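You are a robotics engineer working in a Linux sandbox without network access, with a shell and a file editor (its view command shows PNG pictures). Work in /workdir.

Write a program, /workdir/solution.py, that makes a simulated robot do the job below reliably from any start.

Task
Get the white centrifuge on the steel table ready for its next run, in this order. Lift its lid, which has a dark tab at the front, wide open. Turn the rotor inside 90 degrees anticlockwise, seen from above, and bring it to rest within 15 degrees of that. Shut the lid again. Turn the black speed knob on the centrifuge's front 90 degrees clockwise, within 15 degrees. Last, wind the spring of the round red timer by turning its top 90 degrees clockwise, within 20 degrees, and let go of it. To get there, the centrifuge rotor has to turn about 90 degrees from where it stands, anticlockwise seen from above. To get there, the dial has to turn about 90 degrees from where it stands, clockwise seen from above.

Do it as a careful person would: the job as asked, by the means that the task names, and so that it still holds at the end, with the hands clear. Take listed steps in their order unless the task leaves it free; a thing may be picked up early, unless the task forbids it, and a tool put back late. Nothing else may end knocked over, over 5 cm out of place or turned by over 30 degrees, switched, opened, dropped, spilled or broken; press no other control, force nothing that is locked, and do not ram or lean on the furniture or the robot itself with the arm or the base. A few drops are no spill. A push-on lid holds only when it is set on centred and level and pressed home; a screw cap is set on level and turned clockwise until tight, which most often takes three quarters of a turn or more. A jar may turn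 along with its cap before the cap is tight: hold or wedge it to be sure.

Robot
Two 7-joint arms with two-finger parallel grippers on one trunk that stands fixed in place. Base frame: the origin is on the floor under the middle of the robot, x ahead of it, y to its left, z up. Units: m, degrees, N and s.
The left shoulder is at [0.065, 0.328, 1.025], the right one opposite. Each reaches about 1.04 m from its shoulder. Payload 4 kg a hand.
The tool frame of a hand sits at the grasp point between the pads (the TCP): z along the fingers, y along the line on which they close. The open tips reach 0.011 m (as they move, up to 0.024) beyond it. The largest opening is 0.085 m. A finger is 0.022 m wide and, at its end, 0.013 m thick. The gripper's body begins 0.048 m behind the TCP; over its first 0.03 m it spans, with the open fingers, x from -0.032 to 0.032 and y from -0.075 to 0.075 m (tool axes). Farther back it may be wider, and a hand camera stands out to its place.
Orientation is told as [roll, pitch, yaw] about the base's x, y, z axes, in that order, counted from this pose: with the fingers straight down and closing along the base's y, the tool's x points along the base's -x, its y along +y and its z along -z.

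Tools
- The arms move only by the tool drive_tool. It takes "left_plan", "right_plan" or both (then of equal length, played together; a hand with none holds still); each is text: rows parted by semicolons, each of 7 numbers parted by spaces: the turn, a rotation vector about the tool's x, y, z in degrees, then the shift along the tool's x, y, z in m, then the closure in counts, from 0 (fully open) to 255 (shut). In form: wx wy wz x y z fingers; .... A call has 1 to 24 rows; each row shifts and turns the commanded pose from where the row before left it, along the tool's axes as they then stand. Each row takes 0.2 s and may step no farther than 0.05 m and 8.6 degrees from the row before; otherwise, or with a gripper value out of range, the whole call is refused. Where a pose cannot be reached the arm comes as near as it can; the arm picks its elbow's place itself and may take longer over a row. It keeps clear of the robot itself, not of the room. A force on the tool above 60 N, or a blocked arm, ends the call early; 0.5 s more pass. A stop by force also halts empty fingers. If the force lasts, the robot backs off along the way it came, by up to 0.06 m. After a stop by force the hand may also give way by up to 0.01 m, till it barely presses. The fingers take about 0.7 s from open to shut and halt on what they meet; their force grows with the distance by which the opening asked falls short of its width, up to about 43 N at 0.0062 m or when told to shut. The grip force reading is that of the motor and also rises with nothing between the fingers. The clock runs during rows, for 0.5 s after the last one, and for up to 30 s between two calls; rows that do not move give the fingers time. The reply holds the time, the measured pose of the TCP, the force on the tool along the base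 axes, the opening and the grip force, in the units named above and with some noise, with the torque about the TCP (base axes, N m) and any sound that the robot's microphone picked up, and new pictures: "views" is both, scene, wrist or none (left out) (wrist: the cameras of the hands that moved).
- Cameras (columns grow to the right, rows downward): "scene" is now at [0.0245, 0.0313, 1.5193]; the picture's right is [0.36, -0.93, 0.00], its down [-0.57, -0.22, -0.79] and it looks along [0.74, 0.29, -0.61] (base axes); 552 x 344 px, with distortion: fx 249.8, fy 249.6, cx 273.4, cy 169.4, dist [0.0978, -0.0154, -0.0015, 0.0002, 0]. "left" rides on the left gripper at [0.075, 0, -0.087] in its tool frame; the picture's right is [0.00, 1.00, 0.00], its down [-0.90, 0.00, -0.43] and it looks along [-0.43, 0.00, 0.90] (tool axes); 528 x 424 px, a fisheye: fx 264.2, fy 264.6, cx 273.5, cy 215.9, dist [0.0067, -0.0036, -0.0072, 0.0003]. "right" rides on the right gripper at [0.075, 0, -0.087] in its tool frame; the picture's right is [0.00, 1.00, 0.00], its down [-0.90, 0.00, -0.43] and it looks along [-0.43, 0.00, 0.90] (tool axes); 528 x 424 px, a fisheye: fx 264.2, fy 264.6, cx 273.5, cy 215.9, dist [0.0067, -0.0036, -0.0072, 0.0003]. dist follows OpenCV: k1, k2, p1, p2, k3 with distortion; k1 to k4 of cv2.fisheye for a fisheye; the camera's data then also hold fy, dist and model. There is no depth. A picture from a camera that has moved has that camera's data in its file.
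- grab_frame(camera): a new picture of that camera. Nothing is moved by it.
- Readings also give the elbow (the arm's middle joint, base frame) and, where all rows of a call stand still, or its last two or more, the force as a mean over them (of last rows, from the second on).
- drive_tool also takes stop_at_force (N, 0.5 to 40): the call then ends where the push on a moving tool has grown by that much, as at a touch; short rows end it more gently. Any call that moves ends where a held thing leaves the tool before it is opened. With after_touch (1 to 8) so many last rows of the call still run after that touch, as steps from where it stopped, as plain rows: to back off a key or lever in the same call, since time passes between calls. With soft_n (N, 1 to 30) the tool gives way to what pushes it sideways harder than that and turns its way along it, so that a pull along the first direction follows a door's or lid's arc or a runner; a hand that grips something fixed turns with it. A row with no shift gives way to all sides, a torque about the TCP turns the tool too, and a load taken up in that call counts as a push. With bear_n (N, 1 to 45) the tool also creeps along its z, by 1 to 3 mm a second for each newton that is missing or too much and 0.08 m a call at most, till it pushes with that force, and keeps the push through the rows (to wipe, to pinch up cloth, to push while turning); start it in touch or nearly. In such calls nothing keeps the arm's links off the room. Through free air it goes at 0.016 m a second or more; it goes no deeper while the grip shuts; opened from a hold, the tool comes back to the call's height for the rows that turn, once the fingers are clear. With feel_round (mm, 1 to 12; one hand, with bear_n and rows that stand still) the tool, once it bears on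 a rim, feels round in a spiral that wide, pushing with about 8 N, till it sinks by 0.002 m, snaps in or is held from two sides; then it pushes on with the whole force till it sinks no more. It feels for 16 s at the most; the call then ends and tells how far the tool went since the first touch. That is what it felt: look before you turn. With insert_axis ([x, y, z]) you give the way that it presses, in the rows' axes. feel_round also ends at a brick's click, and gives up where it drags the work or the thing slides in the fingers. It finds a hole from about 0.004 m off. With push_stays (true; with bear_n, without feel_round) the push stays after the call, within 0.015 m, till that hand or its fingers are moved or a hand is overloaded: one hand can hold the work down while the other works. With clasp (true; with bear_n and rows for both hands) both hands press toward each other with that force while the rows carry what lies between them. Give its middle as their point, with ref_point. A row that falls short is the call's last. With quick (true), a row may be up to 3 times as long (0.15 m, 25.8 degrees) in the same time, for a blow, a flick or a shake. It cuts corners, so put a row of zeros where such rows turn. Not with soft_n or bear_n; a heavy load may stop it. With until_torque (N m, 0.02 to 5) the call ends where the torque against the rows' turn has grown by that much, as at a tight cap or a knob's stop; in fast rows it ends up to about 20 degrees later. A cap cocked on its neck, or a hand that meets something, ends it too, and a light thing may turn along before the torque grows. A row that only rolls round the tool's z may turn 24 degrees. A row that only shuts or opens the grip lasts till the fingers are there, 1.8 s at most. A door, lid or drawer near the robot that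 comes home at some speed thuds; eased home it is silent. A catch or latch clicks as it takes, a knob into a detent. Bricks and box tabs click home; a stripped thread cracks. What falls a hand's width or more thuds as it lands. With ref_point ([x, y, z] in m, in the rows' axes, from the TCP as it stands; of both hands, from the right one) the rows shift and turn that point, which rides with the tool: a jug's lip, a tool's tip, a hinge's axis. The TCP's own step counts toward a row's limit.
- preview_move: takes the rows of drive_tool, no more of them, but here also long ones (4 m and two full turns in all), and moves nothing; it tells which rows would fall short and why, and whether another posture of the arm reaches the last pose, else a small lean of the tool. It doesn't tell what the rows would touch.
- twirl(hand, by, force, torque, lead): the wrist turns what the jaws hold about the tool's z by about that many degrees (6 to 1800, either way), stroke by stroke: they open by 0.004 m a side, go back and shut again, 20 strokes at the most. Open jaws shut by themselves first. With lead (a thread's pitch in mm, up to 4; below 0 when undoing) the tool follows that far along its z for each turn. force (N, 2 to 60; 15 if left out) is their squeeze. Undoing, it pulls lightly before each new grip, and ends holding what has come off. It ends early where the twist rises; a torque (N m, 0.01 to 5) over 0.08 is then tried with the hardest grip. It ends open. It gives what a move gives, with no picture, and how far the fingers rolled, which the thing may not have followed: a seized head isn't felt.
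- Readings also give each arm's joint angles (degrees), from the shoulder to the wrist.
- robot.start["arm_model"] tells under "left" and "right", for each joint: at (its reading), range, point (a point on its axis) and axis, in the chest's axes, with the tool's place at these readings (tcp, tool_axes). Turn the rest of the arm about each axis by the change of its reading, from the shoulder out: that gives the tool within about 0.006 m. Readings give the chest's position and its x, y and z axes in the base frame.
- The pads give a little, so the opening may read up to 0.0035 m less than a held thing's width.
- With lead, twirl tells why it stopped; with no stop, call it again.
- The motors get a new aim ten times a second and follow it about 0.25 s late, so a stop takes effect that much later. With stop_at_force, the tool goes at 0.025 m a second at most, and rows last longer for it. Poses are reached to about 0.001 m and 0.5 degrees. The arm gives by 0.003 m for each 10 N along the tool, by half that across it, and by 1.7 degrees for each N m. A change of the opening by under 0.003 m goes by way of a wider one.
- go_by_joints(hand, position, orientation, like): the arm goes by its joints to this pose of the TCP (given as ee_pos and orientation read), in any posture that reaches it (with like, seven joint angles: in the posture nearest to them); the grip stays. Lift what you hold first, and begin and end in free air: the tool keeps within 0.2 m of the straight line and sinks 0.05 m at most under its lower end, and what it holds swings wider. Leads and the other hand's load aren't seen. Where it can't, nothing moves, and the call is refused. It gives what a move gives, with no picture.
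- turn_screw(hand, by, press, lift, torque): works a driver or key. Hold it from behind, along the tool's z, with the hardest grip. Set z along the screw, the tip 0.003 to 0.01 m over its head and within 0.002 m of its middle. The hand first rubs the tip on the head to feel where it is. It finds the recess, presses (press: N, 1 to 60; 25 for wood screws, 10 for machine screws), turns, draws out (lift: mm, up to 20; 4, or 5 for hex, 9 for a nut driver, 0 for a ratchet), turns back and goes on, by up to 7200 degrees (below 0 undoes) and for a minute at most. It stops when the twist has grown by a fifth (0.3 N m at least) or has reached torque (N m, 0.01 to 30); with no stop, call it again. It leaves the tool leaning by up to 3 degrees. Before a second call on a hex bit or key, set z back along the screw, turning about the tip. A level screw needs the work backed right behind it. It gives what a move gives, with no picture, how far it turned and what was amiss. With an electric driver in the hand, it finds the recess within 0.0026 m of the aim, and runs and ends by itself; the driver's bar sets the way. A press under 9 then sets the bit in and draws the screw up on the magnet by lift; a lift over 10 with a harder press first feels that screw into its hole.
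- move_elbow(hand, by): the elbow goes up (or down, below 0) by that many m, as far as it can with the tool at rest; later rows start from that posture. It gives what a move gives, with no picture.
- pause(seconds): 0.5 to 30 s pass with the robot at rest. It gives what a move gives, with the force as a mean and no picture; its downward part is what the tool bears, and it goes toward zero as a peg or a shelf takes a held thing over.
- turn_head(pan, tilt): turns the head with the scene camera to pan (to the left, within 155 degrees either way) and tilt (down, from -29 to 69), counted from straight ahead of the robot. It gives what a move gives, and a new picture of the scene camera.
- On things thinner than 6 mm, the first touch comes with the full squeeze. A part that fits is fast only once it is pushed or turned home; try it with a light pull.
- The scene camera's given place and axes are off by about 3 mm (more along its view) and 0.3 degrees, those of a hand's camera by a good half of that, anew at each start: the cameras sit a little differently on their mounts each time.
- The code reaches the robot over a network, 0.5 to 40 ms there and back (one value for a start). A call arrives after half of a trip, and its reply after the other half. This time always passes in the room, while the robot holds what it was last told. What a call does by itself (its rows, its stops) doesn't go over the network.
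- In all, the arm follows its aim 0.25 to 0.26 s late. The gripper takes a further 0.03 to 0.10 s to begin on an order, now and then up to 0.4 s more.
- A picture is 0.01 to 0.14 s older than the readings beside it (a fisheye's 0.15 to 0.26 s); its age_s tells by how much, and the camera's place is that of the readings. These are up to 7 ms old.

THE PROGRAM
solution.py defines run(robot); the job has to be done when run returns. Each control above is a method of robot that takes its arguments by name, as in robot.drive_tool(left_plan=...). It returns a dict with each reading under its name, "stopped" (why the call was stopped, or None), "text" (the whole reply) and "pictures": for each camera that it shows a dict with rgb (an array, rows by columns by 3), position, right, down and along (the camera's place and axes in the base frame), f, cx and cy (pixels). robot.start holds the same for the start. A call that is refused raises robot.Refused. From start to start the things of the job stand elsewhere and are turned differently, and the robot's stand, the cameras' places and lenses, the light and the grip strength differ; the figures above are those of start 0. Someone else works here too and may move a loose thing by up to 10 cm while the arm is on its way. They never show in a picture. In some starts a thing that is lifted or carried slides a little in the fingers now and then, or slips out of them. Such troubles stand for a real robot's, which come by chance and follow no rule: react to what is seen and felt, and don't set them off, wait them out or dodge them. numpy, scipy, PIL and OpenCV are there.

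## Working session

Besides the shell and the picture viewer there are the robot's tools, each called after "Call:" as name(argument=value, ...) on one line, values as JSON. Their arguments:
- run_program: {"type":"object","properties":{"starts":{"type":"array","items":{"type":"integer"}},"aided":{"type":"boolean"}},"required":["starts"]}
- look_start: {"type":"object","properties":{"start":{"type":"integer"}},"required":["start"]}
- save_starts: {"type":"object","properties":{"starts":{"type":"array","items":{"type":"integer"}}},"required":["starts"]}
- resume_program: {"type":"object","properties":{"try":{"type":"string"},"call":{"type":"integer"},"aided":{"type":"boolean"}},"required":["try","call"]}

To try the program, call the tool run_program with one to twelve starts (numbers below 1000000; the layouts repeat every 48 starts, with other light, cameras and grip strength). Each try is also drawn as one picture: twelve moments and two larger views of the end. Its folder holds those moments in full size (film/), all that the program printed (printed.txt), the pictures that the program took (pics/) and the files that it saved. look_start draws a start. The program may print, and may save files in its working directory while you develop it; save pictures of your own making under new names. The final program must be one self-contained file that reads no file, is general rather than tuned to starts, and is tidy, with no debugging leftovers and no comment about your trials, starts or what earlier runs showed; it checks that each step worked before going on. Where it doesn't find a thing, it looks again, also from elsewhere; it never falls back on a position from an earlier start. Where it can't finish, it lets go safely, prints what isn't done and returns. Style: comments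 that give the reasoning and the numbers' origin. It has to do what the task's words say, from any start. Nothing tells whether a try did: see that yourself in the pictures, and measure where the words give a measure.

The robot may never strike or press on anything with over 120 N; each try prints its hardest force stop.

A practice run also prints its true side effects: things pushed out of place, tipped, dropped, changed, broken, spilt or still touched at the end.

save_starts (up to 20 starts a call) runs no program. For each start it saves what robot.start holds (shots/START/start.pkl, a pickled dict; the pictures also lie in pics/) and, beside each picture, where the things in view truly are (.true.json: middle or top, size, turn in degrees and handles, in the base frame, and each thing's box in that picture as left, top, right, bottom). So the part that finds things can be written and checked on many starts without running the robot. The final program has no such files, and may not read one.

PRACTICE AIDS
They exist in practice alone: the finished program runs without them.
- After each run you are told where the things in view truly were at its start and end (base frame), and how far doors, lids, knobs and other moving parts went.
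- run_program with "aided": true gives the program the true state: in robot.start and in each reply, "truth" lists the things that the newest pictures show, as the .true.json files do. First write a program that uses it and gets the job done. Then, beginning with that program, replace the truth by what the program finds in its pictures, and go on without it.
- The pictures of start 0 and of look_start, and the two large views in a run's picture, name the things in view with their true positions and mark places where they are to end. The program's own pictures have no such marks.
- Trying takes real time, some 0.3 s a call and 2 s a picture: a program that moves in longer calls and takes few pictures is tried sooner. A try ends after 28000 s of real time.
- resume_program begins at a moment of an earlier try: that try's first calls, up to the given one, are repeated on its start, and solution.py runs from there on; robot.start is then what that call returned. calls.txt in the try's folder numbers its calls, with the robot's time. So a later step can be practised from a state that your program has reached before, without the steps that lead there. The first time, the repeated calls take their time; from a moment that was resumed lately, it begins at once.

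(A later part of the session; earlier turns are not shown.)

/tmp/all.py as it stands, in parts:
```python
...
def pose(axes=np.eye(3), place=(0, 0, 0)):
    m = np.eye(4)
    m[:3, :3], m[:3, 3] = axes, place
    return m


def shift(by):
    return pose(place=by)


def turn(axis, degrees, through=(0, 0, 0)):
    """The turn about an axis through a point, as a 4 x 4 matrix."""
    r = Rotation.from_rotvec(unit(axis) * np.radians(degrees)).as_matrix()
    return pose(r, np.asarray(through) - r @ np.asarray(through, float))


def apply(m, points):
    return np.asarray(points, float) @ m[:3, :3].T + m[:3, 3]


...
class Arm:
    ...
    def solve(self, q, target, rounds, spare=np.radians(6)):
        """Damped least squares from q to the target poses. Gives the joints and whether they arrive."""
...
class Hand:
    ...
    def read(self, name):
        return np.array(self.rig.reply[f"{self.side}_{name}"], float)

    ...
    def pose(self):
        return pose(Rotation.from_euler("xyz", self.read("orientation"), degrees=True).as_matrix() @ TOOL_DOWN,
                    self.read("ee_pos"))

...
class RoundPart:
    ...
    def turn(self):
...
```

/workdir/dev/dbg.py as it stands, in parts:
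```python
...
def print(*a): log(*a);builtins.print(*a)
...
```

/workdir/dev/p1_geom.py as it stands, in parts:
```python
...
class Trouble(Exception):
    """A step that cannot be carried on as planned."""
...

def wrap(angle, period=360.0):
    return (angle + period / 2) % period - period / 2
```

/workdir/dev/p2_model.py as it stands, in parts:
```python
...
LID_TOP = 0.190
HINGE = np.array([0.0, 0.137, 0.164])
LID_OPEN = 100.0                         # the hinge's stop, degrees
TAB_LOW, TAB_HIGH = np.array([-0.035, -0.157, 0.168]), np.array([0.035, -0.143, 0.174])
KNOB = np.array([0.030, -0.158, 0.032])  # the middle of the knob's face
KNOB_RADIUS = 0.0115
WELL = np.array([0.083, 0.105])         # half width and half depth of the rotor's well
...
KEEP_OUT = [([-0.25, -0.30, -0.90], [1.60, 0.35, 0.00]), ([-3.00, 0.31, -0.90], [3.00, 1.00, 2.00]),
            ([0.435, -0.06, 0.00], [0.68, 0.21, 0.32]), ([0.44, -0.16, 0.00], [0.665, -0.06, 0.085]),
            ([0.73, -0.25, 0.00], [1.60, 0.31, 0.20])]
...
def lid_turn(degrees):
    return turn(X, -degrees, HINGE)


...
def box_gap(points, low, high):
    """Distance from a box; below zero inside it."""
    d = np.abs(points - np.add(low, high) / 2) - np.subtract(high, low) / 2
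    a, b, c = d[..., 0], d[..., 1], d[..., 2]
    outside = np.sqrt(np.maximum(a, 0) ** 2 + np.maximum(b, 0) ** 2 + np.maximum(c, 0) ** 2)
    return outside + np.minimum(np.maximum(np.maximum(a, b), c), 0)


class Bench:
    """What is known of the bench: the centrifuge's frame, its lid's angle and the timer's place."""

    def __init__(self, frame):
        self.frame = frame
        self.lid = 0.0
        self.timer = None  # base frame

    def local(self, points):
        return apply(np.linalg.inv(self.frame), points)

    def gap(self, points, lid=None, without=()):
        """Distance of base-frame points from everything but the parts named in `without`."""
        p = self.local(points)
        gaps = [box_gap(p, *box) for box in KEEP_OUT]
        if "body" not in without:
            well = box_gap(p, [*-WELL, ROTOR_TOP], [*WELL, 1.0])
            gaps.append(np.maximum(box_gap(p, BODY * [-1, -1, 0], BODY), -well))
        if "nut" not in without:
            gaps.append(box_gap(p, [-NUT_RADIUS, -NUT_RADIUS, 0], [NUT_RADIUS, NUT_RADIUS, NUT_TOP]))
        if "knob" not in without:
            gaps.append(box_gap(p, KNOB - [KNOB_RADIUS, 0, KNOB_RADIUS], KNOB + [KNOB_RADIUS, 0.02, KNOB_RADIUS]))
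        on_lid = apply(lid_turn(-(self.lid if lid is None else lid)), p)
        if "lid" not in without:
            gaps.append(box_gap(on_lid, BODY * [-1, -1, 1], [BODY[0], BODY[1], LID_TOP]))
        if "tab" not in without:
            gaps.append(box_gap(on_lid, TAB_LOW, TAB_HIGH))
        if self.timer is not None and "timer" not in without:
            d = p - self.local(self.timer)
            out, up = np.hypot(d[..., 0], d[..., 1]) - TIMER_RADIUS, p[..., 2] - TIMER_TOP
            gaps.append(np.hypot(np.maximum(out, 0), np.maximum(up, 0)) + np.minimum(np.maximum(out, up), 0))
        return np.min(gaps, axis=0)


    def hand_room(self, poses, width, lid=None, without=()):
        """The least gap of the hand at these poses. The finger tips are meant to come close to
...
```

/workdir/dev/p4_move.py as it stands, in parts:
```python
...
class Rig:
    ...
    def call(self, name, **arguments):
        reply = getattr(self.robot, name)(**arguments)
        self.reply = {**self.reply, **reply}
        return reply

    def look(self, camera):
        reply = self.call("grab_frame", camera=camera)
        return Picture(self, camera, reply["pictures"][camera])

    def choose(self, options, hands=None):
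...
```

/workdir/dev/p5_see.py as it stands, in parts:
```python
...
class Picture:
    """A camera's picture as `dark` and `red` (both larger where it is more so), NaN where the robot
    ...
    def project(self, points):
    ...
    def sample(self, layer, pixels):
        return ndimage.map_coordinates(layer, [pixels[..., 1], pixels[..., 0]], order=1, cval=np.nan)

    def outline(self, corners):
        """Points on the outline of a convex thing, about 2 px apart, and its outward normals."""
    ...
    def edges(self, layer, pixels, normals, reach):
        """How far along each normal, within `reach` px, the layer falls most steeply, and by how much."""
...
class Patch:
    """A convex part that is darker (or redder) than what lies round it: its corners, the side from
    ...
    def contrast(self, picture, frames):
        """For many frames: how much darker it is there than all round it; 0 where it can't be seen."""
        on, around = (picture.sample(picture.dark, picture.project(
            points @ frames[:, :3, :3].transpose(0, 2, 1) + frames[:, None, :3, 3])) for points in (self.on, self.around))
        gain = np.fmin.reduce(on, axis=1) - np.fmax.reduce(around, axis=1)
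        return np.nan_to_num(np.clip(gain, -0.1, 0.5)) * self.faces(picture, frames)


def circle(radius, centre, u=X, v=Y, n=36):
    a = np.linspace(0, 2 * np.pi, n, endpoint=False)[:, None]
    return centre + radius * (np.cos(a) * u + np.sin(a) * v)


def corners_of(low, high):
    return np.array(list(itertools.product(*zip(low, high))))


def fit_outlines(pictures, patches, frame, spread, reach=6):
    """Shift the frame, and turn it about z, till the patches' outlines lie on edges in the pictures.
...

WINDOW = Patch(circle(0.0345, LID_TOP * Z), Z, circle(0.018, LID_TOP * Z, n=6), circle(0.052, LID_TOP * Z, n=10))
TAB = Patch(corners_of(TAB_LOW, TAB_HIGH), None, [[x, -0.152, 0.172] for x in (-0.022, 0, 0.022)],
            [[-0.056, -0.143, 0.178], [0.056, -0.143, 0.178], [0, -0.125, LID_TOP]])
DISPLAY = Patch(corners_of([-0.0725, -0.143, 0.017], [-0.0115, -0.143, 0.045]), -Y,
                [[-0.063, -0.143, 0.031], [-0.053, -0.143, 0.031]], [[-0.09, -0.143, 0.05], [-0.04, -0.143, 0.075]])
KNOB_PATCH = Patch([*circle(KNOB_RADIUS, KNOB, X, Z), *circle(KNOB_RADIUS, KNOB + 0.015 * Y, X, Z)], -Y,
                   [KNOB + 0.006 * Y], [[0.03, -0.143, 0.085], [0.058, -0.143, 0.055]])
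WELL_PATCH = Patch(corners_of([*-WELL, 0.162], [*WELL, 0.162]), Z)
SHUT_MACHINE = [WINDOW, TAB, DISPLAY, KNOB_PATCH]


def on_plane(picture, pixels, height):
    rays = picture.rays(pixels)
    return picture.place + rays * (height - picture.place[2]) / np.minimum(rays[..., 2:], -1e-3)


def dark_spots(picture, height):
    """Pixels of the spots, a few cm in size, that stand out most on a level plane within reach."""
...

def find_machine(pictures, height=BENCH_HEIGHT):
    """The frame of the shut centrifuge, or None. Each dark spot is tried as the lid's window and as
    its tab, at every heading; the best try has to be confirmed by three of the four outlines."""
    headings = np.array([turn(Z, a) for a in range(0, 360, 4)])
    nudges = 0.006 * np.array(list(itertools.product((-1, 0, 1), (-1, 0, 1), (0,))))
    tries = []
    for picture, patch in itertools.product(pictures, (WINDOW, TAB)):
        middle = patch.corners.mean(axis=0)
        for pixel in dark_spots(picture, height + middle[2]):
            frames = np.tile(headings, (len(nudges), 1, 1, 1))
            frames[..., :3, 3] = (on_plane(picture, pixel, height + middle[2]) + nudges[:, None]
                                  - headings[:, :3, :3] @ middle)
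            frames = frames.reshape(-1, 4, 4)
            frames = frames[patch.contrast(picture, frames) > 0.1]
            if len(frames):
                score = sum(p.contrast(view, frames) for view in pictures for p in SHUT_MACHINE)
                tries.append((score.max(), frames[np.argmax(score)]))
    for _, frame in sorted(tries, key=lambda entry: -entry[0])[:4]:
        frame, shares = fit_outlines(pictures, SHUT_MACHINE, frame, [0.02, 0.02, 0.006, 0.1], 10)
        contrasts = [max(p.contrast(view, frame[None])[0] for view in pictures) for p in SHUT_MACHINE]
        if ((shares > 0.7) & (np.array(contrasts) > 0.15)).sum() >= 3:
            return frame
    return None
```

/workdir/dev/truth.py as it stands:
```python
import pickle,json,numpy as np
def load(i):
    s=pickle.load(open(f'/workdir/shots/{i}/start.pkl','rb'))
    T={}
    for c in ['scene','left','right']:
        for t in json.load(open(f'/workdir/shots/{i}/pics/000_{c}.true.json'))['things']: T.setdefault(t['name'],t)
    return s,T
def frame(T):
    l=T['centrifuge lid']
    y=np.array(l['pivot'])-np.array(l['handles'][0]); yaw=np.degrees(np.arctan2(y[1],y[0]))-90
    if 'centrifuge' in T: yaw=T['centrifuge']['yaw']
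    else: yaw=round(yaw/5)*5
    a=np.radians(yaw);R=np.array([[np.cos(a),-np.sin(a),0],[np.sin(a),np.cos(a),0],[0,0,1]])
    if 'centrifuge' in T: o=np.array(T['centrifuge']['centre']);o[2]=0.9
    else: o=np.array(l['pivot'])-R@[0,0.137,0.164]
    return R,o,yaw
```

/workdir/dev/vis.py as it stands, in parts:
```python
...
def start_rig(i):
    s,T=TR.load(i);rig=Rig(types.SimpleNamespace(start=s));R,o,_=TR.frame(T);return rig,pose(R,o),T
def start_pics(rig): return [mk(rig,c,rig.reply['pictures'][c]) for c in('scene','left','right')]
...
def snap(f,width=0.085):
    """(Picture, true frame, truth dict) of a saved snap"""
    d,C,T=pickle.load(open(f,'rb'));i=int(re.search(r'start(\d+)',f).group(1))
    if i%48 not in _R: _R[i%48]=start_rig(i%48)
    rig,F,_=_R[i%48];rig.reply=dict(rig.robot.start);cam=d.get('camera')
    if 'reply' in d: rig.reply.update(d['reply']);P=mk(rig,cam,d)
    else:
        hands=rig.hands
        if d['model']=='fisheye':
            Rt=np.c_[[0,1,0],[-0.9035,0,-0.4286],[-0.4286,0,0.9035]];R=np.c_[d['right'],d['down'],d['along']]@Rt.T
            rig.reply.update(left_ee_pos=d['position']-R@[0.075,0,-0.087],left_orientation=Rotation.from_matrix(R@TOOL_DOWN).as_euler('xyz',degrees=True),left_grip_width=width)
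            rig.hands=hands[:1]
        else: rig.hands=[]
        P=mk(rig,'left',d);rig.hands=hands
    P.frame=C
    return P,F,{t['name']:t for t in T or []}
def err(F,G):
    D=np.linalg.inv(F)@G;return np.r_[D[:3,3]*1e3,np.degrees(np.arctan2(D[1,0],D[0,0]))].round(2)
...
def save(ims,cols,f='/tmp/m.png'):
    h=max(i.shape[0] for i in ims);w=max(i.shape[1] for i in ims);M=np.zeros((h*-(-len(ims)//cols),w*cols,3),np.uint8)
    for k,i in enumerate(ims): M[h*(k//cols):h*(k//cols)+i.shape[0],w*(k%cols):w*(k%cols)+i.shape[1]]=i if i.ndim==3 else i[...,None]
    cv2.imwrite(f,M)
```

View /tmp/m.png

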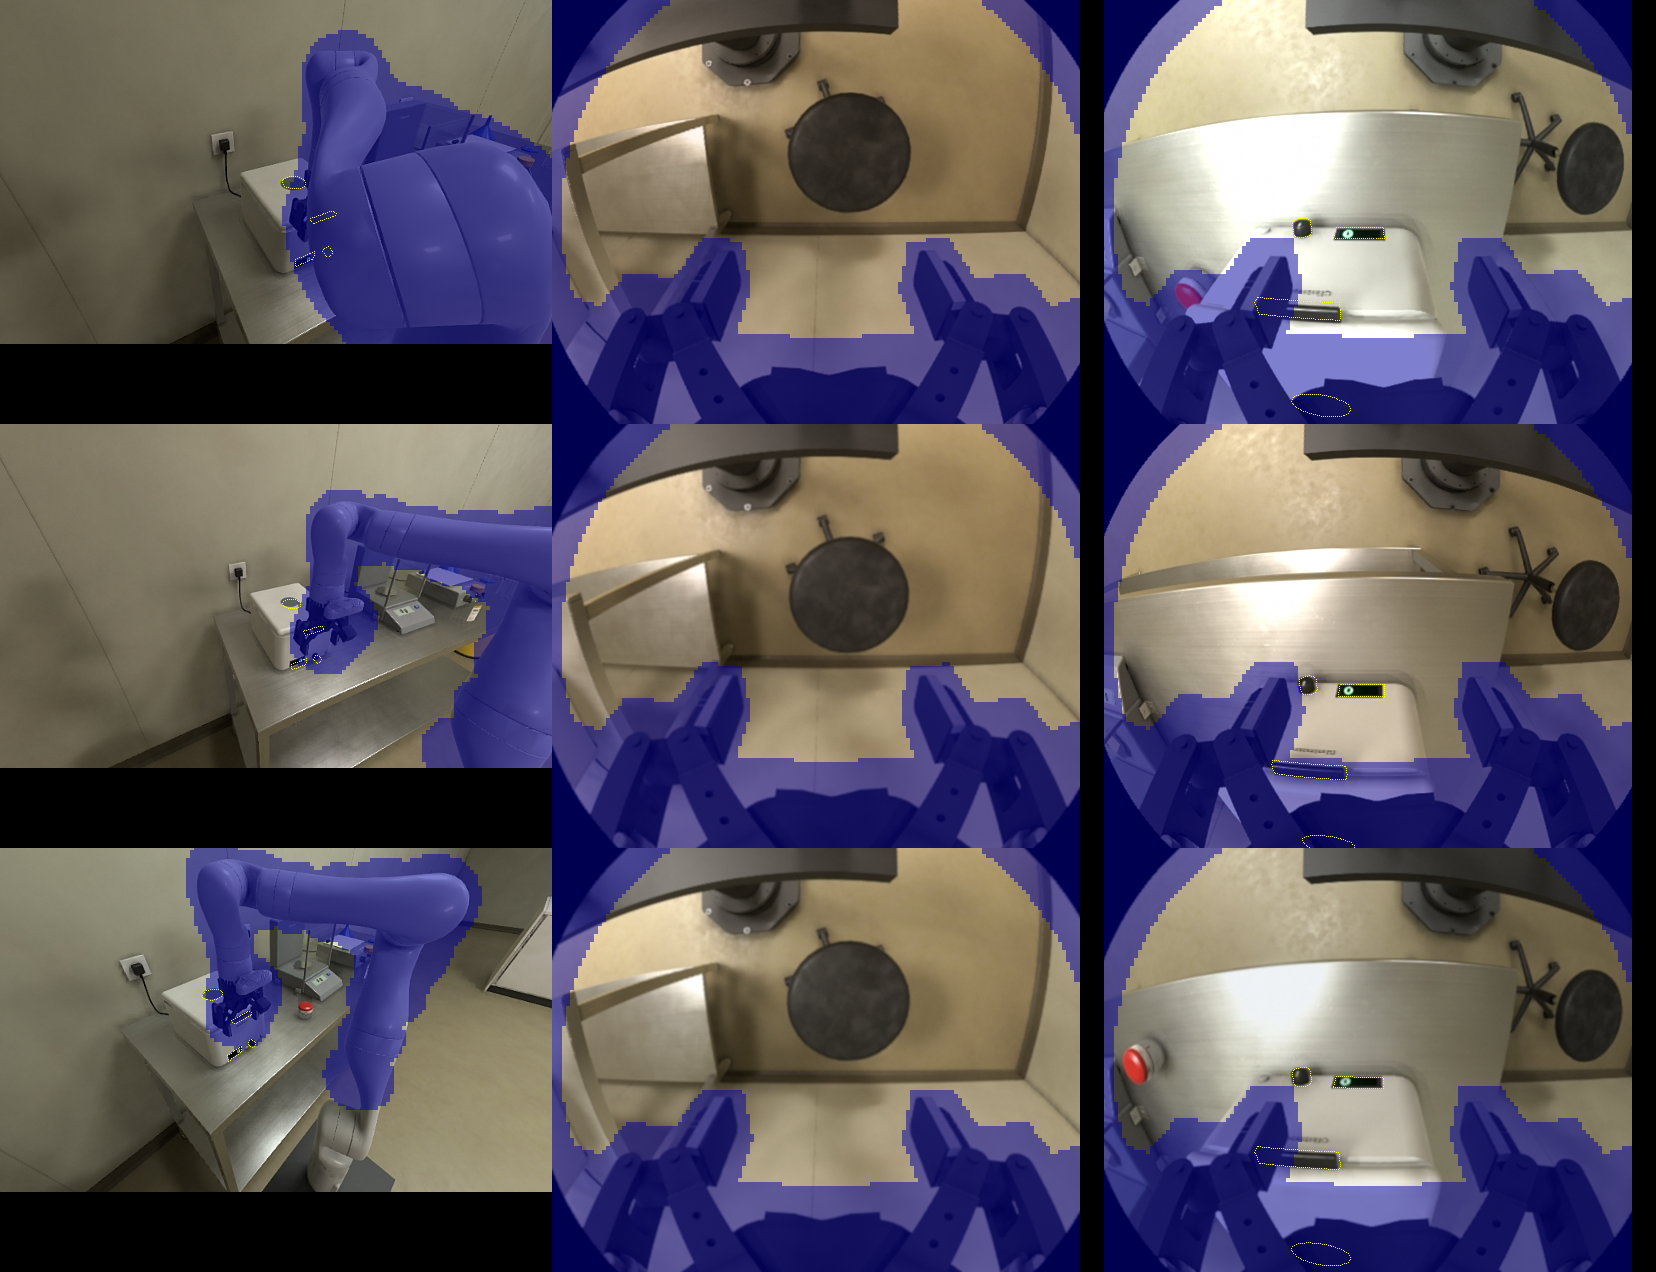

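```bash
cd /workdir/dev; cat > /tmp/v4.py <<'EOF'
exec(open('/workdir/dev/vis.py').read())
def cap(v):
    v=v/1e3;return Patch([*circle(v[0],v[1]*Z),*circle(v[2],v[3]*Z),*circle(v[4],v[5]*Z)],layer='red')
v=np.array([32,48,32,56,24,62.]);n=6
data=[];seen=set()
for f in sorted(glob.glob('/workdir/runs/0[12]*_start*/s*.pkl')):
    try: P,F,T=snap(f,0.085)
    except Exception as e: continue
    if not P.fisheye or 'dial' not in T: continue
    i=int(re.search(r'start(\d+)',f).group(1));key=(i,tuple((P.place*20).round()))
    F=shift(T['dial']['centre'][:2]+[0.9])
    if key in seen or np.linalg.norm(P.place-F[:3,3])>0.4: continue
    G,sh=fit_outlines([P],[cap(v)],F,[.004,.004,.004,.005])
    pts,_=P.outline(apply(G,cap(v).corners))
    if sh[0]>0.8 and np.isfinite(P.sample(P.red,P.project(pts))).all(): seen.add(key);data.append((P,F,G,i))
print(len(data),len({d[3] for d in data}))
def sd(P,pa,G,px):
    hull=apply(G,pa.corners);s=(hull-P.place)@P.axes.T;idx=cv2.convexHull((1000*s[:,:2]/s[:,2:]).astype(np.float32),returnPoints=False)[:,0]
    poly=P.project(hull[idx]).astype(np.float32)
    return np.array([cv2.pointPolygonTest(poly,(float(a),float(b)),True) for a,b in px])
Gs=[d[2] for d in data]
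for it in range(5):
    A=np.zeros((n+3*len(data),)*2);b=np.zeros(len(A));pa=cap(v);rs=[]
    for j,(P,F,_,i) in enumerate(data):
        G=Gs[j];sl=slice(n+3*j,n+3*j+3);e=err(F,G)[:3];w=np.ones(3)/1.5**2;A[sl,sl]+=np.diag(w);b[sl]-=w*e
        pts,nr=P.outline(apply(G,pa.corners));px=P.project(pts);o,fall=P.edges(P.red,px,nr,2);ok=np.isfinite(o)&(fall>0.1)
        px=(px+o[:,None]*nr)[ok][::2]
        r=sd(P,pa,G,px);J=np.zeros((len(px),len(A)));rs.append(np.sqrt(np.mean(r**2)))
        for m in range(n): J[:,m]=(sd(P,cap(v+0.2*np.eye(n)[m]),G,px)-r)/0.2
        for m in range(3): J[:,n+3*j+m]=(sd(P,pa,G@shift(1e-4*np.eye(3)[m]),px)-r)/0.1
        w=1/(1+(r/0.6)**2);A+=J.T@(J*w[:,None]);b-=J.T@(r*w)
    A[:n,:n]+=np.eye(n)*0.05;x=np.linalg.solve(A,b);v=v+x[:n]
    Gs=[G@shift(x[n+3*j:n+3*j+3]/1e3) for j,G in enumerate(Gs)]
    print(v.round(1),np.mean(rs).round(2))
E=np.array([err(d[1],G) for d,G in zip(data,Gs)]);print(E.mean(0),E.std(0),np.abs(E).max(0))
# red blobs in all start pictures
for i in range(36):
    rig,F,T=start_rig(i);out=[]
    for P in start_pics(rig):
        nn,lab,st,ce=cv2.connectedComponentsWithStats((np.nan_to_num(P.red)>0.22).astype(np.uint8))
        for k in range(1,nn):
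            if st[k,4]>=8:
                p=on_plane(P,ce[k],0.955);d=np.linalg.norm(p-P.place)
                if 'dial' not in T or np.linalg.norm(p[:2]-T['dial']['centre'][:2])>0.05: out.append((apply(np.linalg.inv(F),p)[:2].round(2).tolist(),int(st[k,4]),round(float(np.nanmax(P.red[lab==k])),2)))
    if out: print(i,out[:3],end=' | ')
EOF
timeout 570 python3 /tmp/v4.py
```

```text
33 9
[30.8 49.5 30.  55.3 25.  59.5] 0.73
[30.8 49.9 29.5 55.8 26.2 58.7] 0.5
[30.8 50.  29.  56.2 27.  58.3] 0.37
[30.8 49.8 28.8 56.3 27.6 57.8] 0.29
[30.8 49.8 28.8 56.1 27.8 57.6] 0.26
[-0.137   0.1185 -0.1236  0.    ] [1.8527 1.2703 1.4228 0.    ] [5.83 2.92 3.8  0.  ]
19 [([3.75, -1.15], 8, 0.37)] | 
```

```bash
cd /workdir/dev; cat >> p5_see.py <<'EOF'


# ---------------------------------------------------------------- finding the timer

TIMER_CAP = Patch(np.vstack([circle(r, z * Z) for r, z in ((0.031, 0.050), (0.029, 0.056), (0.026, 0.059))]), layer="red")


def find_timer(picture, bench):
    """The place of the timer on the table, or None: a red blob there whose outline is that of its cap."""
    count, _, stats, middles = cv2.connectedComponentsWithStats((picture.red > 0.22).astype(np.uint8))
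    table = bench.frame[2, 3]
    for k in sorted(range(1, count), key=lambda k: -stats[k, cv2.CC_STAT_AREA])[:4]:
        place = on_plane(picture, middles[k], table + 0.056) - 0.056 * Z
        if bench.on_table(place):
            reach = 3 + 0.015 * picture.focal[0] / np.linalg.norm(place - picture.place)
            frame, shares = fit_outlines([picture], [TIMER_CAP], shift(place), [0.03, 0.03, 0.0003, 0.01], reach)
            if shares[0] > 0.65:
                return np.array([*frame[:2, 3], table])
    return None
EOF
python3 - <<'EOF'
s=open('p2_model.py').read()
s=s.replace('''    def gap(self, points''','''    def on_table(self, point):
        return box_gap(self.local(point), *KEEP_OUT[0]) < 0.04

    def gap(self, points''')
s=s.replace("return np.min(gaps, axis=0)\n\n\n","return np.min(gaps, axis=0)\n\n")
open('p2_model.py','w').write(s)
EOF
cat > /tmp/v5.py <<'EOF'
exec(open('/workdir/dev/vis.py').read())
for i in range(36):
    rig,F,T=start_rig(i);b=Bench(F);out=[]
    for P in start_pics(rig):
        p=find_timer(P,b)
        if p is not None: out.append(((p[:2]-T['dial']['centre'][:2])*1e3).round().astype(int).tolist())
    print(i,b.local(T['dial']['centre'])[:2].round(2) if 'dial' in T else None,*out,end=' | ')
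def polar(P,layer,F,rz):
    a=np.radians(np.arange(0,360,1));pts=np.array([np.c_[r*np.cos(a),r*np.sin(a),z+0*a] for r,z in rz]);return P.sample(layer,P.project(apply(F,pts)))
def show(m,sy=3): 
    m=-m;m=(m-np.nanpercentile(m,1))/(np.nanpercentile(m,99)-np.nanpercentile(m,1));return cv2.resize((np.clip(np.nan_to_num(m,nan=0.0),0,1)*255).astype(np.uint8),None,fx=1.5,fy=sy,interpolation=cv2.INTER_LINEAR)
ims=[]
R={0:([35,44,53,62],[92,101,110,119],[137,146,155,164]),5:([31,40,49,58],[90,99,108,117],[137,146,155,164]),10:([28,37,46,55],[82,91,100,109],[123,132,141,150]),19:([31,40,49,58],[84,93,102,111],[125,134,143,152])}
for s,(a,b,c) in R.items():
    for k in range(3):
        P,F,T=snap('/workdir/runs/020_start%d/s%03d.pkl'%(s,a[k]),0.045);G,sh=fit_outlines([P],[WELL_PATCH],F,[.004,.004,.004,.005],10)
        if k==0: print('\nwell',err(F,G),sh,end='')
        ims.append(show(polar(P,P.dark,G,[(r,0.112) for r in np.arange(0.036,0.068,0.001)])))
        P,F,T=snap('/workdir/runs/020_start%d/s%03d.pkl'%(s,b[k]),0.04);G,sh=fit_outlines([P],[KNOB_PATCH,DISPLAY],F,[.004,.004,.004,.005],10)
        if k==0: print(' knob',err(F,G),sh,end='')
        ims.append(show(polar(P,P.dark,G@pose(np.column_stack([Z,-X,-Y]),KNOB),[(r,0) for r in np.arange(0,0.016,0.0005)])))
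        P,F,T=snap('/workdir/runs/020_start%d/s%03d.pkl'%(s,c[k]));p=find_timer(P,Bench(F));v=P.place-p
        if k==0: print(' timer',((p[:2]-T['dial']['centre'][:2])*1e3).round(1),end='')
        ims.append(show(polar(P,P.dark,shift(p)@turn(Z,np.degrees(np.arctan2(v[1],v[0]))+180),[(0.031,z) for z in np.arange(0.052,0.020,-0.001)])))
save(ims,3)
EOF
timeout 570 python3 /tmp/v5.py
```

```text
0 [ 0.08 -0.22] [1, 3] [-1, -3] | 1 [ 0.28 -0.17] [0, -1] | 2 [-0.1  -0.23] [4, 3] [-2, -4] [2, 1] | 3 [ 0.54 -0.22] [6, 6] | 4 [-0.03 -0.21] [3, -2] [-1, -1] | 5 [ 0.33 -0.13] [3, -1] | 6 [ 0.4  -0.19] [-4, 5] | 7 [ 0.26 -0.02] | 8 [ 0.21 -0.15] [11, 8] | 9 None | 10 [ 0.23 -0.05] [-2, 5] | 11 [ 0.32 -0.17] [2, -5] [1, -7] | 12 [ 0.15 -0.22] [6, 7] | 13 [ 0.26 -0.2 ] [2, -1] | 14 [ 0.26 -0.  ] | 15 [ 0.32 -0.19] [-10, -1] | 16 [0.26 0.  ] | 17 [0.25 0.01] [1, -5] | 18 [ 0.38 -0.13] [5, -2] | 19 [ 0.23 -0.24] [2, 4] | 20 [ 0.3  -0.22] [0, 0] | 21 [ 0.4  -0.15] [2, 0] | 22 [ 0.18 -0.19] [10, 1] [-2, 3] | 23 [ 0.33 -0.07] [4, 5] | 24 [ 0.19 -0.25] [-3, -4] [-7, -1] | 25 [ 0.27 -0.04] [7, -8] | 26 [ 0.2  -0.23] [5, 0] | 27 [0.26 0.15] [0, 0] | 28 [ 0.25 -0.22] [3, -2] | 29 [0.21 0.15] [11, 3] | 30 [0.19 0.04] [3, 5] | 31 [ 0.27 -0.23] [6, -5] | 32 [ 0.51 -0.23] [-5, 6] | 33 [ 0.27 -0.  ] | 34 [ 0.34 -0.16] [0, -2] | 35 [ 0.32 -0.22] [-7, 3] | 
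well [ 2.03 -0.08  1.83  0.08] [1.] knob [-1.95 -2.    0.34  0.01] [1. 1.] timer [-1.8 -0.8]
well [ 1.58  1.46  0.26 -0.01] [1.] knob [-1.13  2.65  1.85 -0.04] [0.9804 1.    ] timer [2.5 1.5]
well [ 0.77  0.38 -0.23 -0.02] [1.] knob [-1.23  1.21 -0.27 -0.05] [0.8302 1.    ] timer [-0.3 -1.2]
well [-2.33  0.41 -2.62 -0.2 ] [1.] knob [ 0.65  2.45 -1.94 -0.06] [0.9804 1.    ] timer [-1.4 -0.2]
```

View /tmp/m.png

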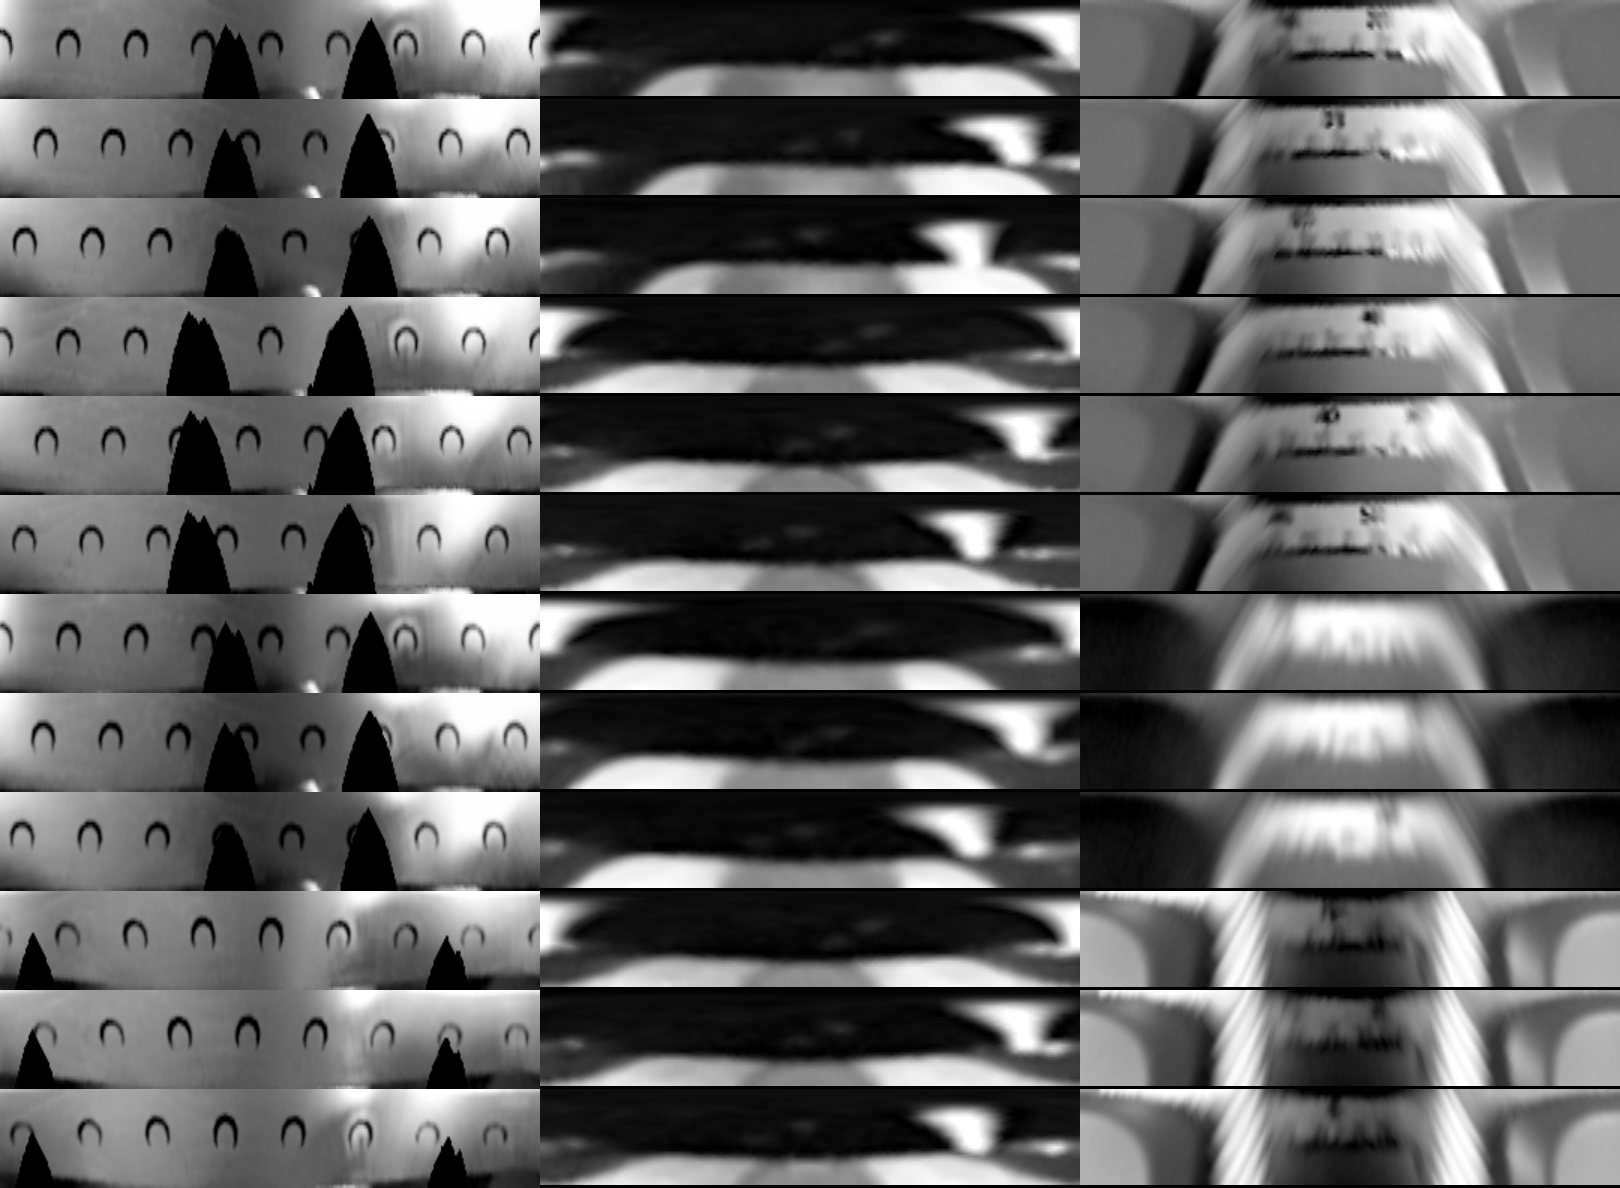

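```bash
cd /workdir/dev; python3 - <<'EOF'
s=open('p5_see.py').read()
a=s.index("WINDOW = Patch(");b=s.index("def on_plane(")
s=s[:a]+'''WINDOW = Patch(circle(0.0345, LID_TOP * Z), Z, circle(0.018, LID_TOP * Z, n=6), circle(0.052, LID_TOP * Z, n=10))
TAB = Patch(corners_of(TAB_LOW, TAB_HIGH), None, [[x, -0.152, 0.172] for x in (-0.022, 0, 0.022)],
            [[-0.056, -0.143, 0.178], [0.056, -0.143, 0.178], [0, -0.125, LID_TOP]])
RAISED_TAB = Patch(apply(lid_turn(LID_OPEN), TAB.corners), None, apply(lid_turn(LID_OPEN), TAB.on),
                   apply(lid_turn(LID_OPEN), [[x, -0.12, HINGE[2]] for x in (-0.04, 0.04)]))
DISPLAY = Patch(corners_of([-0.0725, -0.143, 0.017], [-0.0115, -0.143, 0.045]), -Y,
                [[-0.063, -0.143, 0.031], [-0.053, -0.143, 0.031]], [[-0.09, -0.143, 0.05], [-0.04, -0.143, 0.075]])
KNOB_PATCH = Patch([*circle(KNOB_RADIUS, KNOB, X, Z), *circle(KNOB_RADIUS, KNOB + 0.015 * Y, X, Z)], -Y,
                   [KNOB + 0.006 * Y], [[0.03, -0.143, 0.085], [0.058, -0.143, 0.055]])
WELL_PATCH = Patch(corners_of([*-WELL, 0.162], [*WELL, 0.162]), Z, corners_of([-0.065, -0.085], [0.065, 0.085]) @ [X, Y] + 0.162 * Z,
                   corners_of([-0.1, -0.07], [0.1, 0.07]) @ [X, Y] + 0.162 * Z)
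# With the lid shut and with it open; the first two of each are spots from which a search can start.
MACHINE = {0: [WINDOW, TAB, DISPLAY, KNOB_PATCH], LID_OPEN: [DISPLAY, KNOB_PATCH, WELL_PATCH, RAISED_TAB]}


'''+s[b:]
a=s.index("def find_machine(");b=s.index("# ---------------------------------------------------------------- finding the timer")
s=s[:a]+'''def find_machine(pictures, lid, height):
    """The frame of the centrifuge with its lid at this angle, or None. Each dark spot is tried as one
    of its patches, at every heading; the best try has to be confirmed by three of the four."""
    headings = np.array([turn(Z, a) for a in range(0, 360, 4)])
    nudges = 0.006 * np.array(list(itertools.product((-1, 0, 1), (-1, 0, 1), (0,))))
    patches, tries = MACHINE[lid], []
    for picture, patch in itertools.product(pictures, patches[:2]):
        middle = patch.corners.mean(axis=0)
        for pixel in dark_spots(picture, height + middle[2]):
            frames = np.tile(headings, (len(nudges), 1, 1, 1))
            frames[..., :3, 3] = (on_plane(picture, pixel, height + middle[2]) + nudges[:, None]
                                  - headings[:, :3, :3] @ middle)
            frames = frames.reshape(-1, 4, 4)
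            frames = frames[patch.contrast(picture, frames) > 0.1]
            if len(frames):
                score = sum(p.contrast(view, frames) for view in pictures for p in patches)
                tries.append((score.max(), frames[np.argmax(score)]))
    for _, frame in sorted(tries, key=lambda entry: -entry[0])[:4]:
        frame, shares = fit_outlines(pictures, patches, frame, [0.02, 0.02, 0.006, 0.1], 10)
        contrasts = [max(p.contrast(view, frame[None])[0] for view in pictures) for p in patches]
        if ((shares > 0.7) & (np.array(contrasts) > 0.15)).sum() >= 3:
            return frame
    return None


def confirm(picture, patches, frame, what, within=0.02):
    """The frame as this picture shows it, if the first of the patches is about where it should be."""
    seen, shares = fit_outlines([picture], patches, frame, [0.006, 0.006, 0.004, 0.01], 12)
    middle = patches[0].corners.mean(axis=0)
    if shares[0] < 0.6 or np.linalg.norm(apply(seen, middle) - apply(frame, middle)) > within:
        raise Trouble(f"{what} is not seen where it should be")
    return seen


'''+s[b:]
s=s.replace('''[0.03, 0.03, 0.0003, 0.01], reach)
            if shares[0] > 0.65:
                return np.array([*frame[:2, 3], table])''','''[0.03, 0.03, 0.002, 0.01], reach)
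            if shares[0] > 0.65:
                return frame[:3, 3]''')
s+='''

# ---------------------------------------------------------------- how far a round part has turned

def unroll(picture, layer, frame, rings):
    """The layer along circles (radius, height) round the frame's z: a row each, a column per degree."""
    points = np.array([circle(radius, height * Z, n=360) for radius, height in rings])
    return picture.sample(layer, picture.project(apply(frame, points)))


def marks_of(rows, finest, widest):
    """What stands out between two widths (degrees) along the rows, without the even shading."""
    valid = np.isfinite(rows)
    fine, wide = (ndimage.gaussian_filter1d(np.nan_to_num(rows), s, mode="wrap")
                  / (ndimage.gaussian_filter1d(valid * 1.0, s, mode="wrap") + 1e-6) for s in (finest, widest))
    return np.where(valid, fine - wide, np.nan)


def turn_between(before, after, rolled):
    """How far the marks have gone round while the hand rolled by so much: somewhere between not at all
    and all the way. Unless they clearly show something else, the part has followed the hand."""
    def likeness(angle):
        a, b = np.roll(before, angle, axis=1), after
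        both = np.isfinite(a + b)
        a, b = a[both], b[both]
        return a @ b / (np.linalg.norm(a) * np.linalg.norm(b) + 1e-9) * (both.mean() > 0.1)

    angles = np.arange(round(min(rolled, 0)) - 5, round(max(rolled, 0)) + 6)
    scores = np.array([likeness(a) for a in angles])
    best, followed = np.argmax(scores), scores[np.abs(angles - rolled) < 6].max()
    if scores[best] > 0.6 and (scores[best] == followed or scores[best] > followed + 0.3):
        return float(angles[best])
    return rolled
'''
open('p5_see.py','w').write(s)

s=open('p2_model.py').read()
a=s.index("class Bench:");b=s.index("        if \"body\" not in without:")
s=s[:a]+'''class Bench:
    """What is known of the bench: the centrifuge's frame, its lid's angle and the timer's place."""

    def __init__(self, frame):
        self.frame = self.home = frame  # KEEP_OUT stays with `home` if the machine is moved
        self.lid = 0.0
        self.timer = None  # base frame

    def relocate(self, frame):
        """Take over a newer frame: within 30 mm it is a better measure, beyond that a move."""
        if distance(frame, self.frame) < 0.03:
            self.home = frame @ np.linalg.inv(self.frame) @ self.home
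        self.frame = frame

    def local(self, points):
        return apply(np.linalg.inv(self.frame), points)

    def on_table(self, point):
        return box_gap(apply(np.linalg.inv(self.home), point), *KEEP_OUT[0]) < 0.04

    def gap(self, points, lid=None, without=()):
        """Distance of base-frame points from everything but the parts named in `without`."""
        p, in_room = self.local(points), apply(np.linalg.inv(self.home), points)
        gaps = [box_gap(in_room, *box) for box in KEEP_OUT]
'''+s[b:]
open('p2_model.py','w').write(s)

s=open('p1_geom.py').read()
s=s.replace('''def wrap(''','''def distance(a, b):
    return np.linalg.norm(a[:3, 3] - b[:3, 3])


def wrap(''')
open('p1_geom.py','w').write(s)

s=open('p4_move.py').read()
s=s.replace('''        reply = self.call("grab_frame", camera=camera)
        return Picture(self, camera, reply["pictures"][camera])
''','''        picture = Picture(self, camera, self.call("grab_frame", camera=camera)["pictures"][camera])
        if self.bench is not None:
            self.note_timer(picture)
        return picture

    def note_timer(self, picture):
        """Someone may move the timer, so every picture is searched for it. From afar its place is only
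        good to about 15 mm, so that replaces the known one only where it differs by more."""
        bench, place = self.bench, find_timer(picture, self.bench)
        if place is not None and (bench.timer is None or np.linalg.norm(place - picture.place) < 0.3
                                  or np.linalg.norm(place - bench.timer) > 0.02):
            bench.timer = np.array([*place[:2], bench.frame[2, 3]])
''')
open('p4_move.py','w').write(s)
EOF
cat > /tmp/v6.py <<'EOF'
exec(open('/workdir/dev/vis.py').read())
_f=fit_outlines
def fit_outlines(*a):
    r=_f(*a);SH.append(r[1].round(2).tolist());return r
for s in (0,4,10,19,29,30):
    fs=sorted(glob.glob('/workdir/runs/025_start%d/s*.pkl'%s))
    P,F,T=snap(fs[0]);SH=[];G=find_machine([P],0,0.9);print(s,None if G is None else err(F,G),SH[0],end=' ')
    for f,pa in ((fs[1],RAISED_TAB),(fs[3],TAB),(fs[1],TAB),(fs[3],RAISED_TAB)):
        P,F,T=snap(f);SH=[]
        try: G=confirm(P,[pa],F,'x');print(err(F@shift(pa.corners.mean(0)),G@shift(pa.corners.mean(0)))[:3].round(1),SH,end=' ')
        except Trouble: print('no',SH,end=' ')
    print()
for s in (0,5,4,8,10,29,30):
    fs=sorted(glob.glob('/workdir/runs/024_start%d/s*.pkl'%s));P,F,T=snap(fs[0]);SH=[];G=find_machine([P],0,0.9);print(s,None if G is None else err(F,G),SH[0])
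EOF
timeout 570 python3 /tmp/v6.py
```

```text
0 [-0.79  0.41  0.82  0.16] [1.0, 0.98, 0.85, 0.91] [-0.   0.4 -0.9] [[1.0]] [ 1.5  5.  -3.1] [[1.0]] no [[0.0]] no [[0.0]] 
4 [ 0.13  1.79 -0.33 -0.06] [1.0, 0.99, 0.92, 1.0] [-0.1  2.5 -1.2] [[1.0]] [ 0.   3.2 -3.3] [[1.0]] no [[0.0]] no [[0.0]] 
10 [-0.09  1.84 -1.89 -0.07] [1.0, 1.0, 0.88, 0.72] [-0.   1.8 -1.8] [[1.0]] [-3.7  7.8 -4.8] [[1.0]] no [[0.0]] no [[0.0]] 
19 [-1.07  4.42 -1.29 -0.34] [1.0, 0.94, 1.0, 0.97] [-1.7  1.2 -0.7] [[0.99]] [ 0.3  8.2 -3.9] [[1.0]] no [[0.0]] no [[0.0]] 
29 [-1.98  0.89  0.85 -0.24] [1.0, 0.95, 0.96, 1.0] [-2.   1.1 -1.7] [[1.0]] [ 2.9  2.6 -7. ] [[1.0]] no [[0.0]] no [[0.0]] 
30 [-0.62  2.4  -0.6  -0.23] [1.0, 0.99, 0.88, 1.0] [-1.1  1.9 -0.3] [[1.0]] [-5.4  5.5  1.1] [[1.0]] no [[0.0]] no [[0.0]] 
0 [-0.57  0.76  0.69  0.09] [1.0, 0.97, 1.0, 0.85]
5 [ 0.18  1.9  -1.66 -0.12] [1.0, 0.98, 1.0, 1.0]
4 [-0.13  1.99 -0.57  0.  ] [1.0, 0.98, 0.9, 0.97]
8 [-1.9   0.64  0.2  -0.04] [1.0, 1.0, 1.0, 0.82]
10 [-0.09  1.95 -1.57 -0.11] [1.0, 0.99, 0.92, 0.83]
29 [-1.99  0.9   0.92 -0.35] [1.0, 0.92, 1.0, 1.0]
30 [-0.82  2.3  -0.16 -0.21] [1.0, 0.99, 0.88, 1.0]
```

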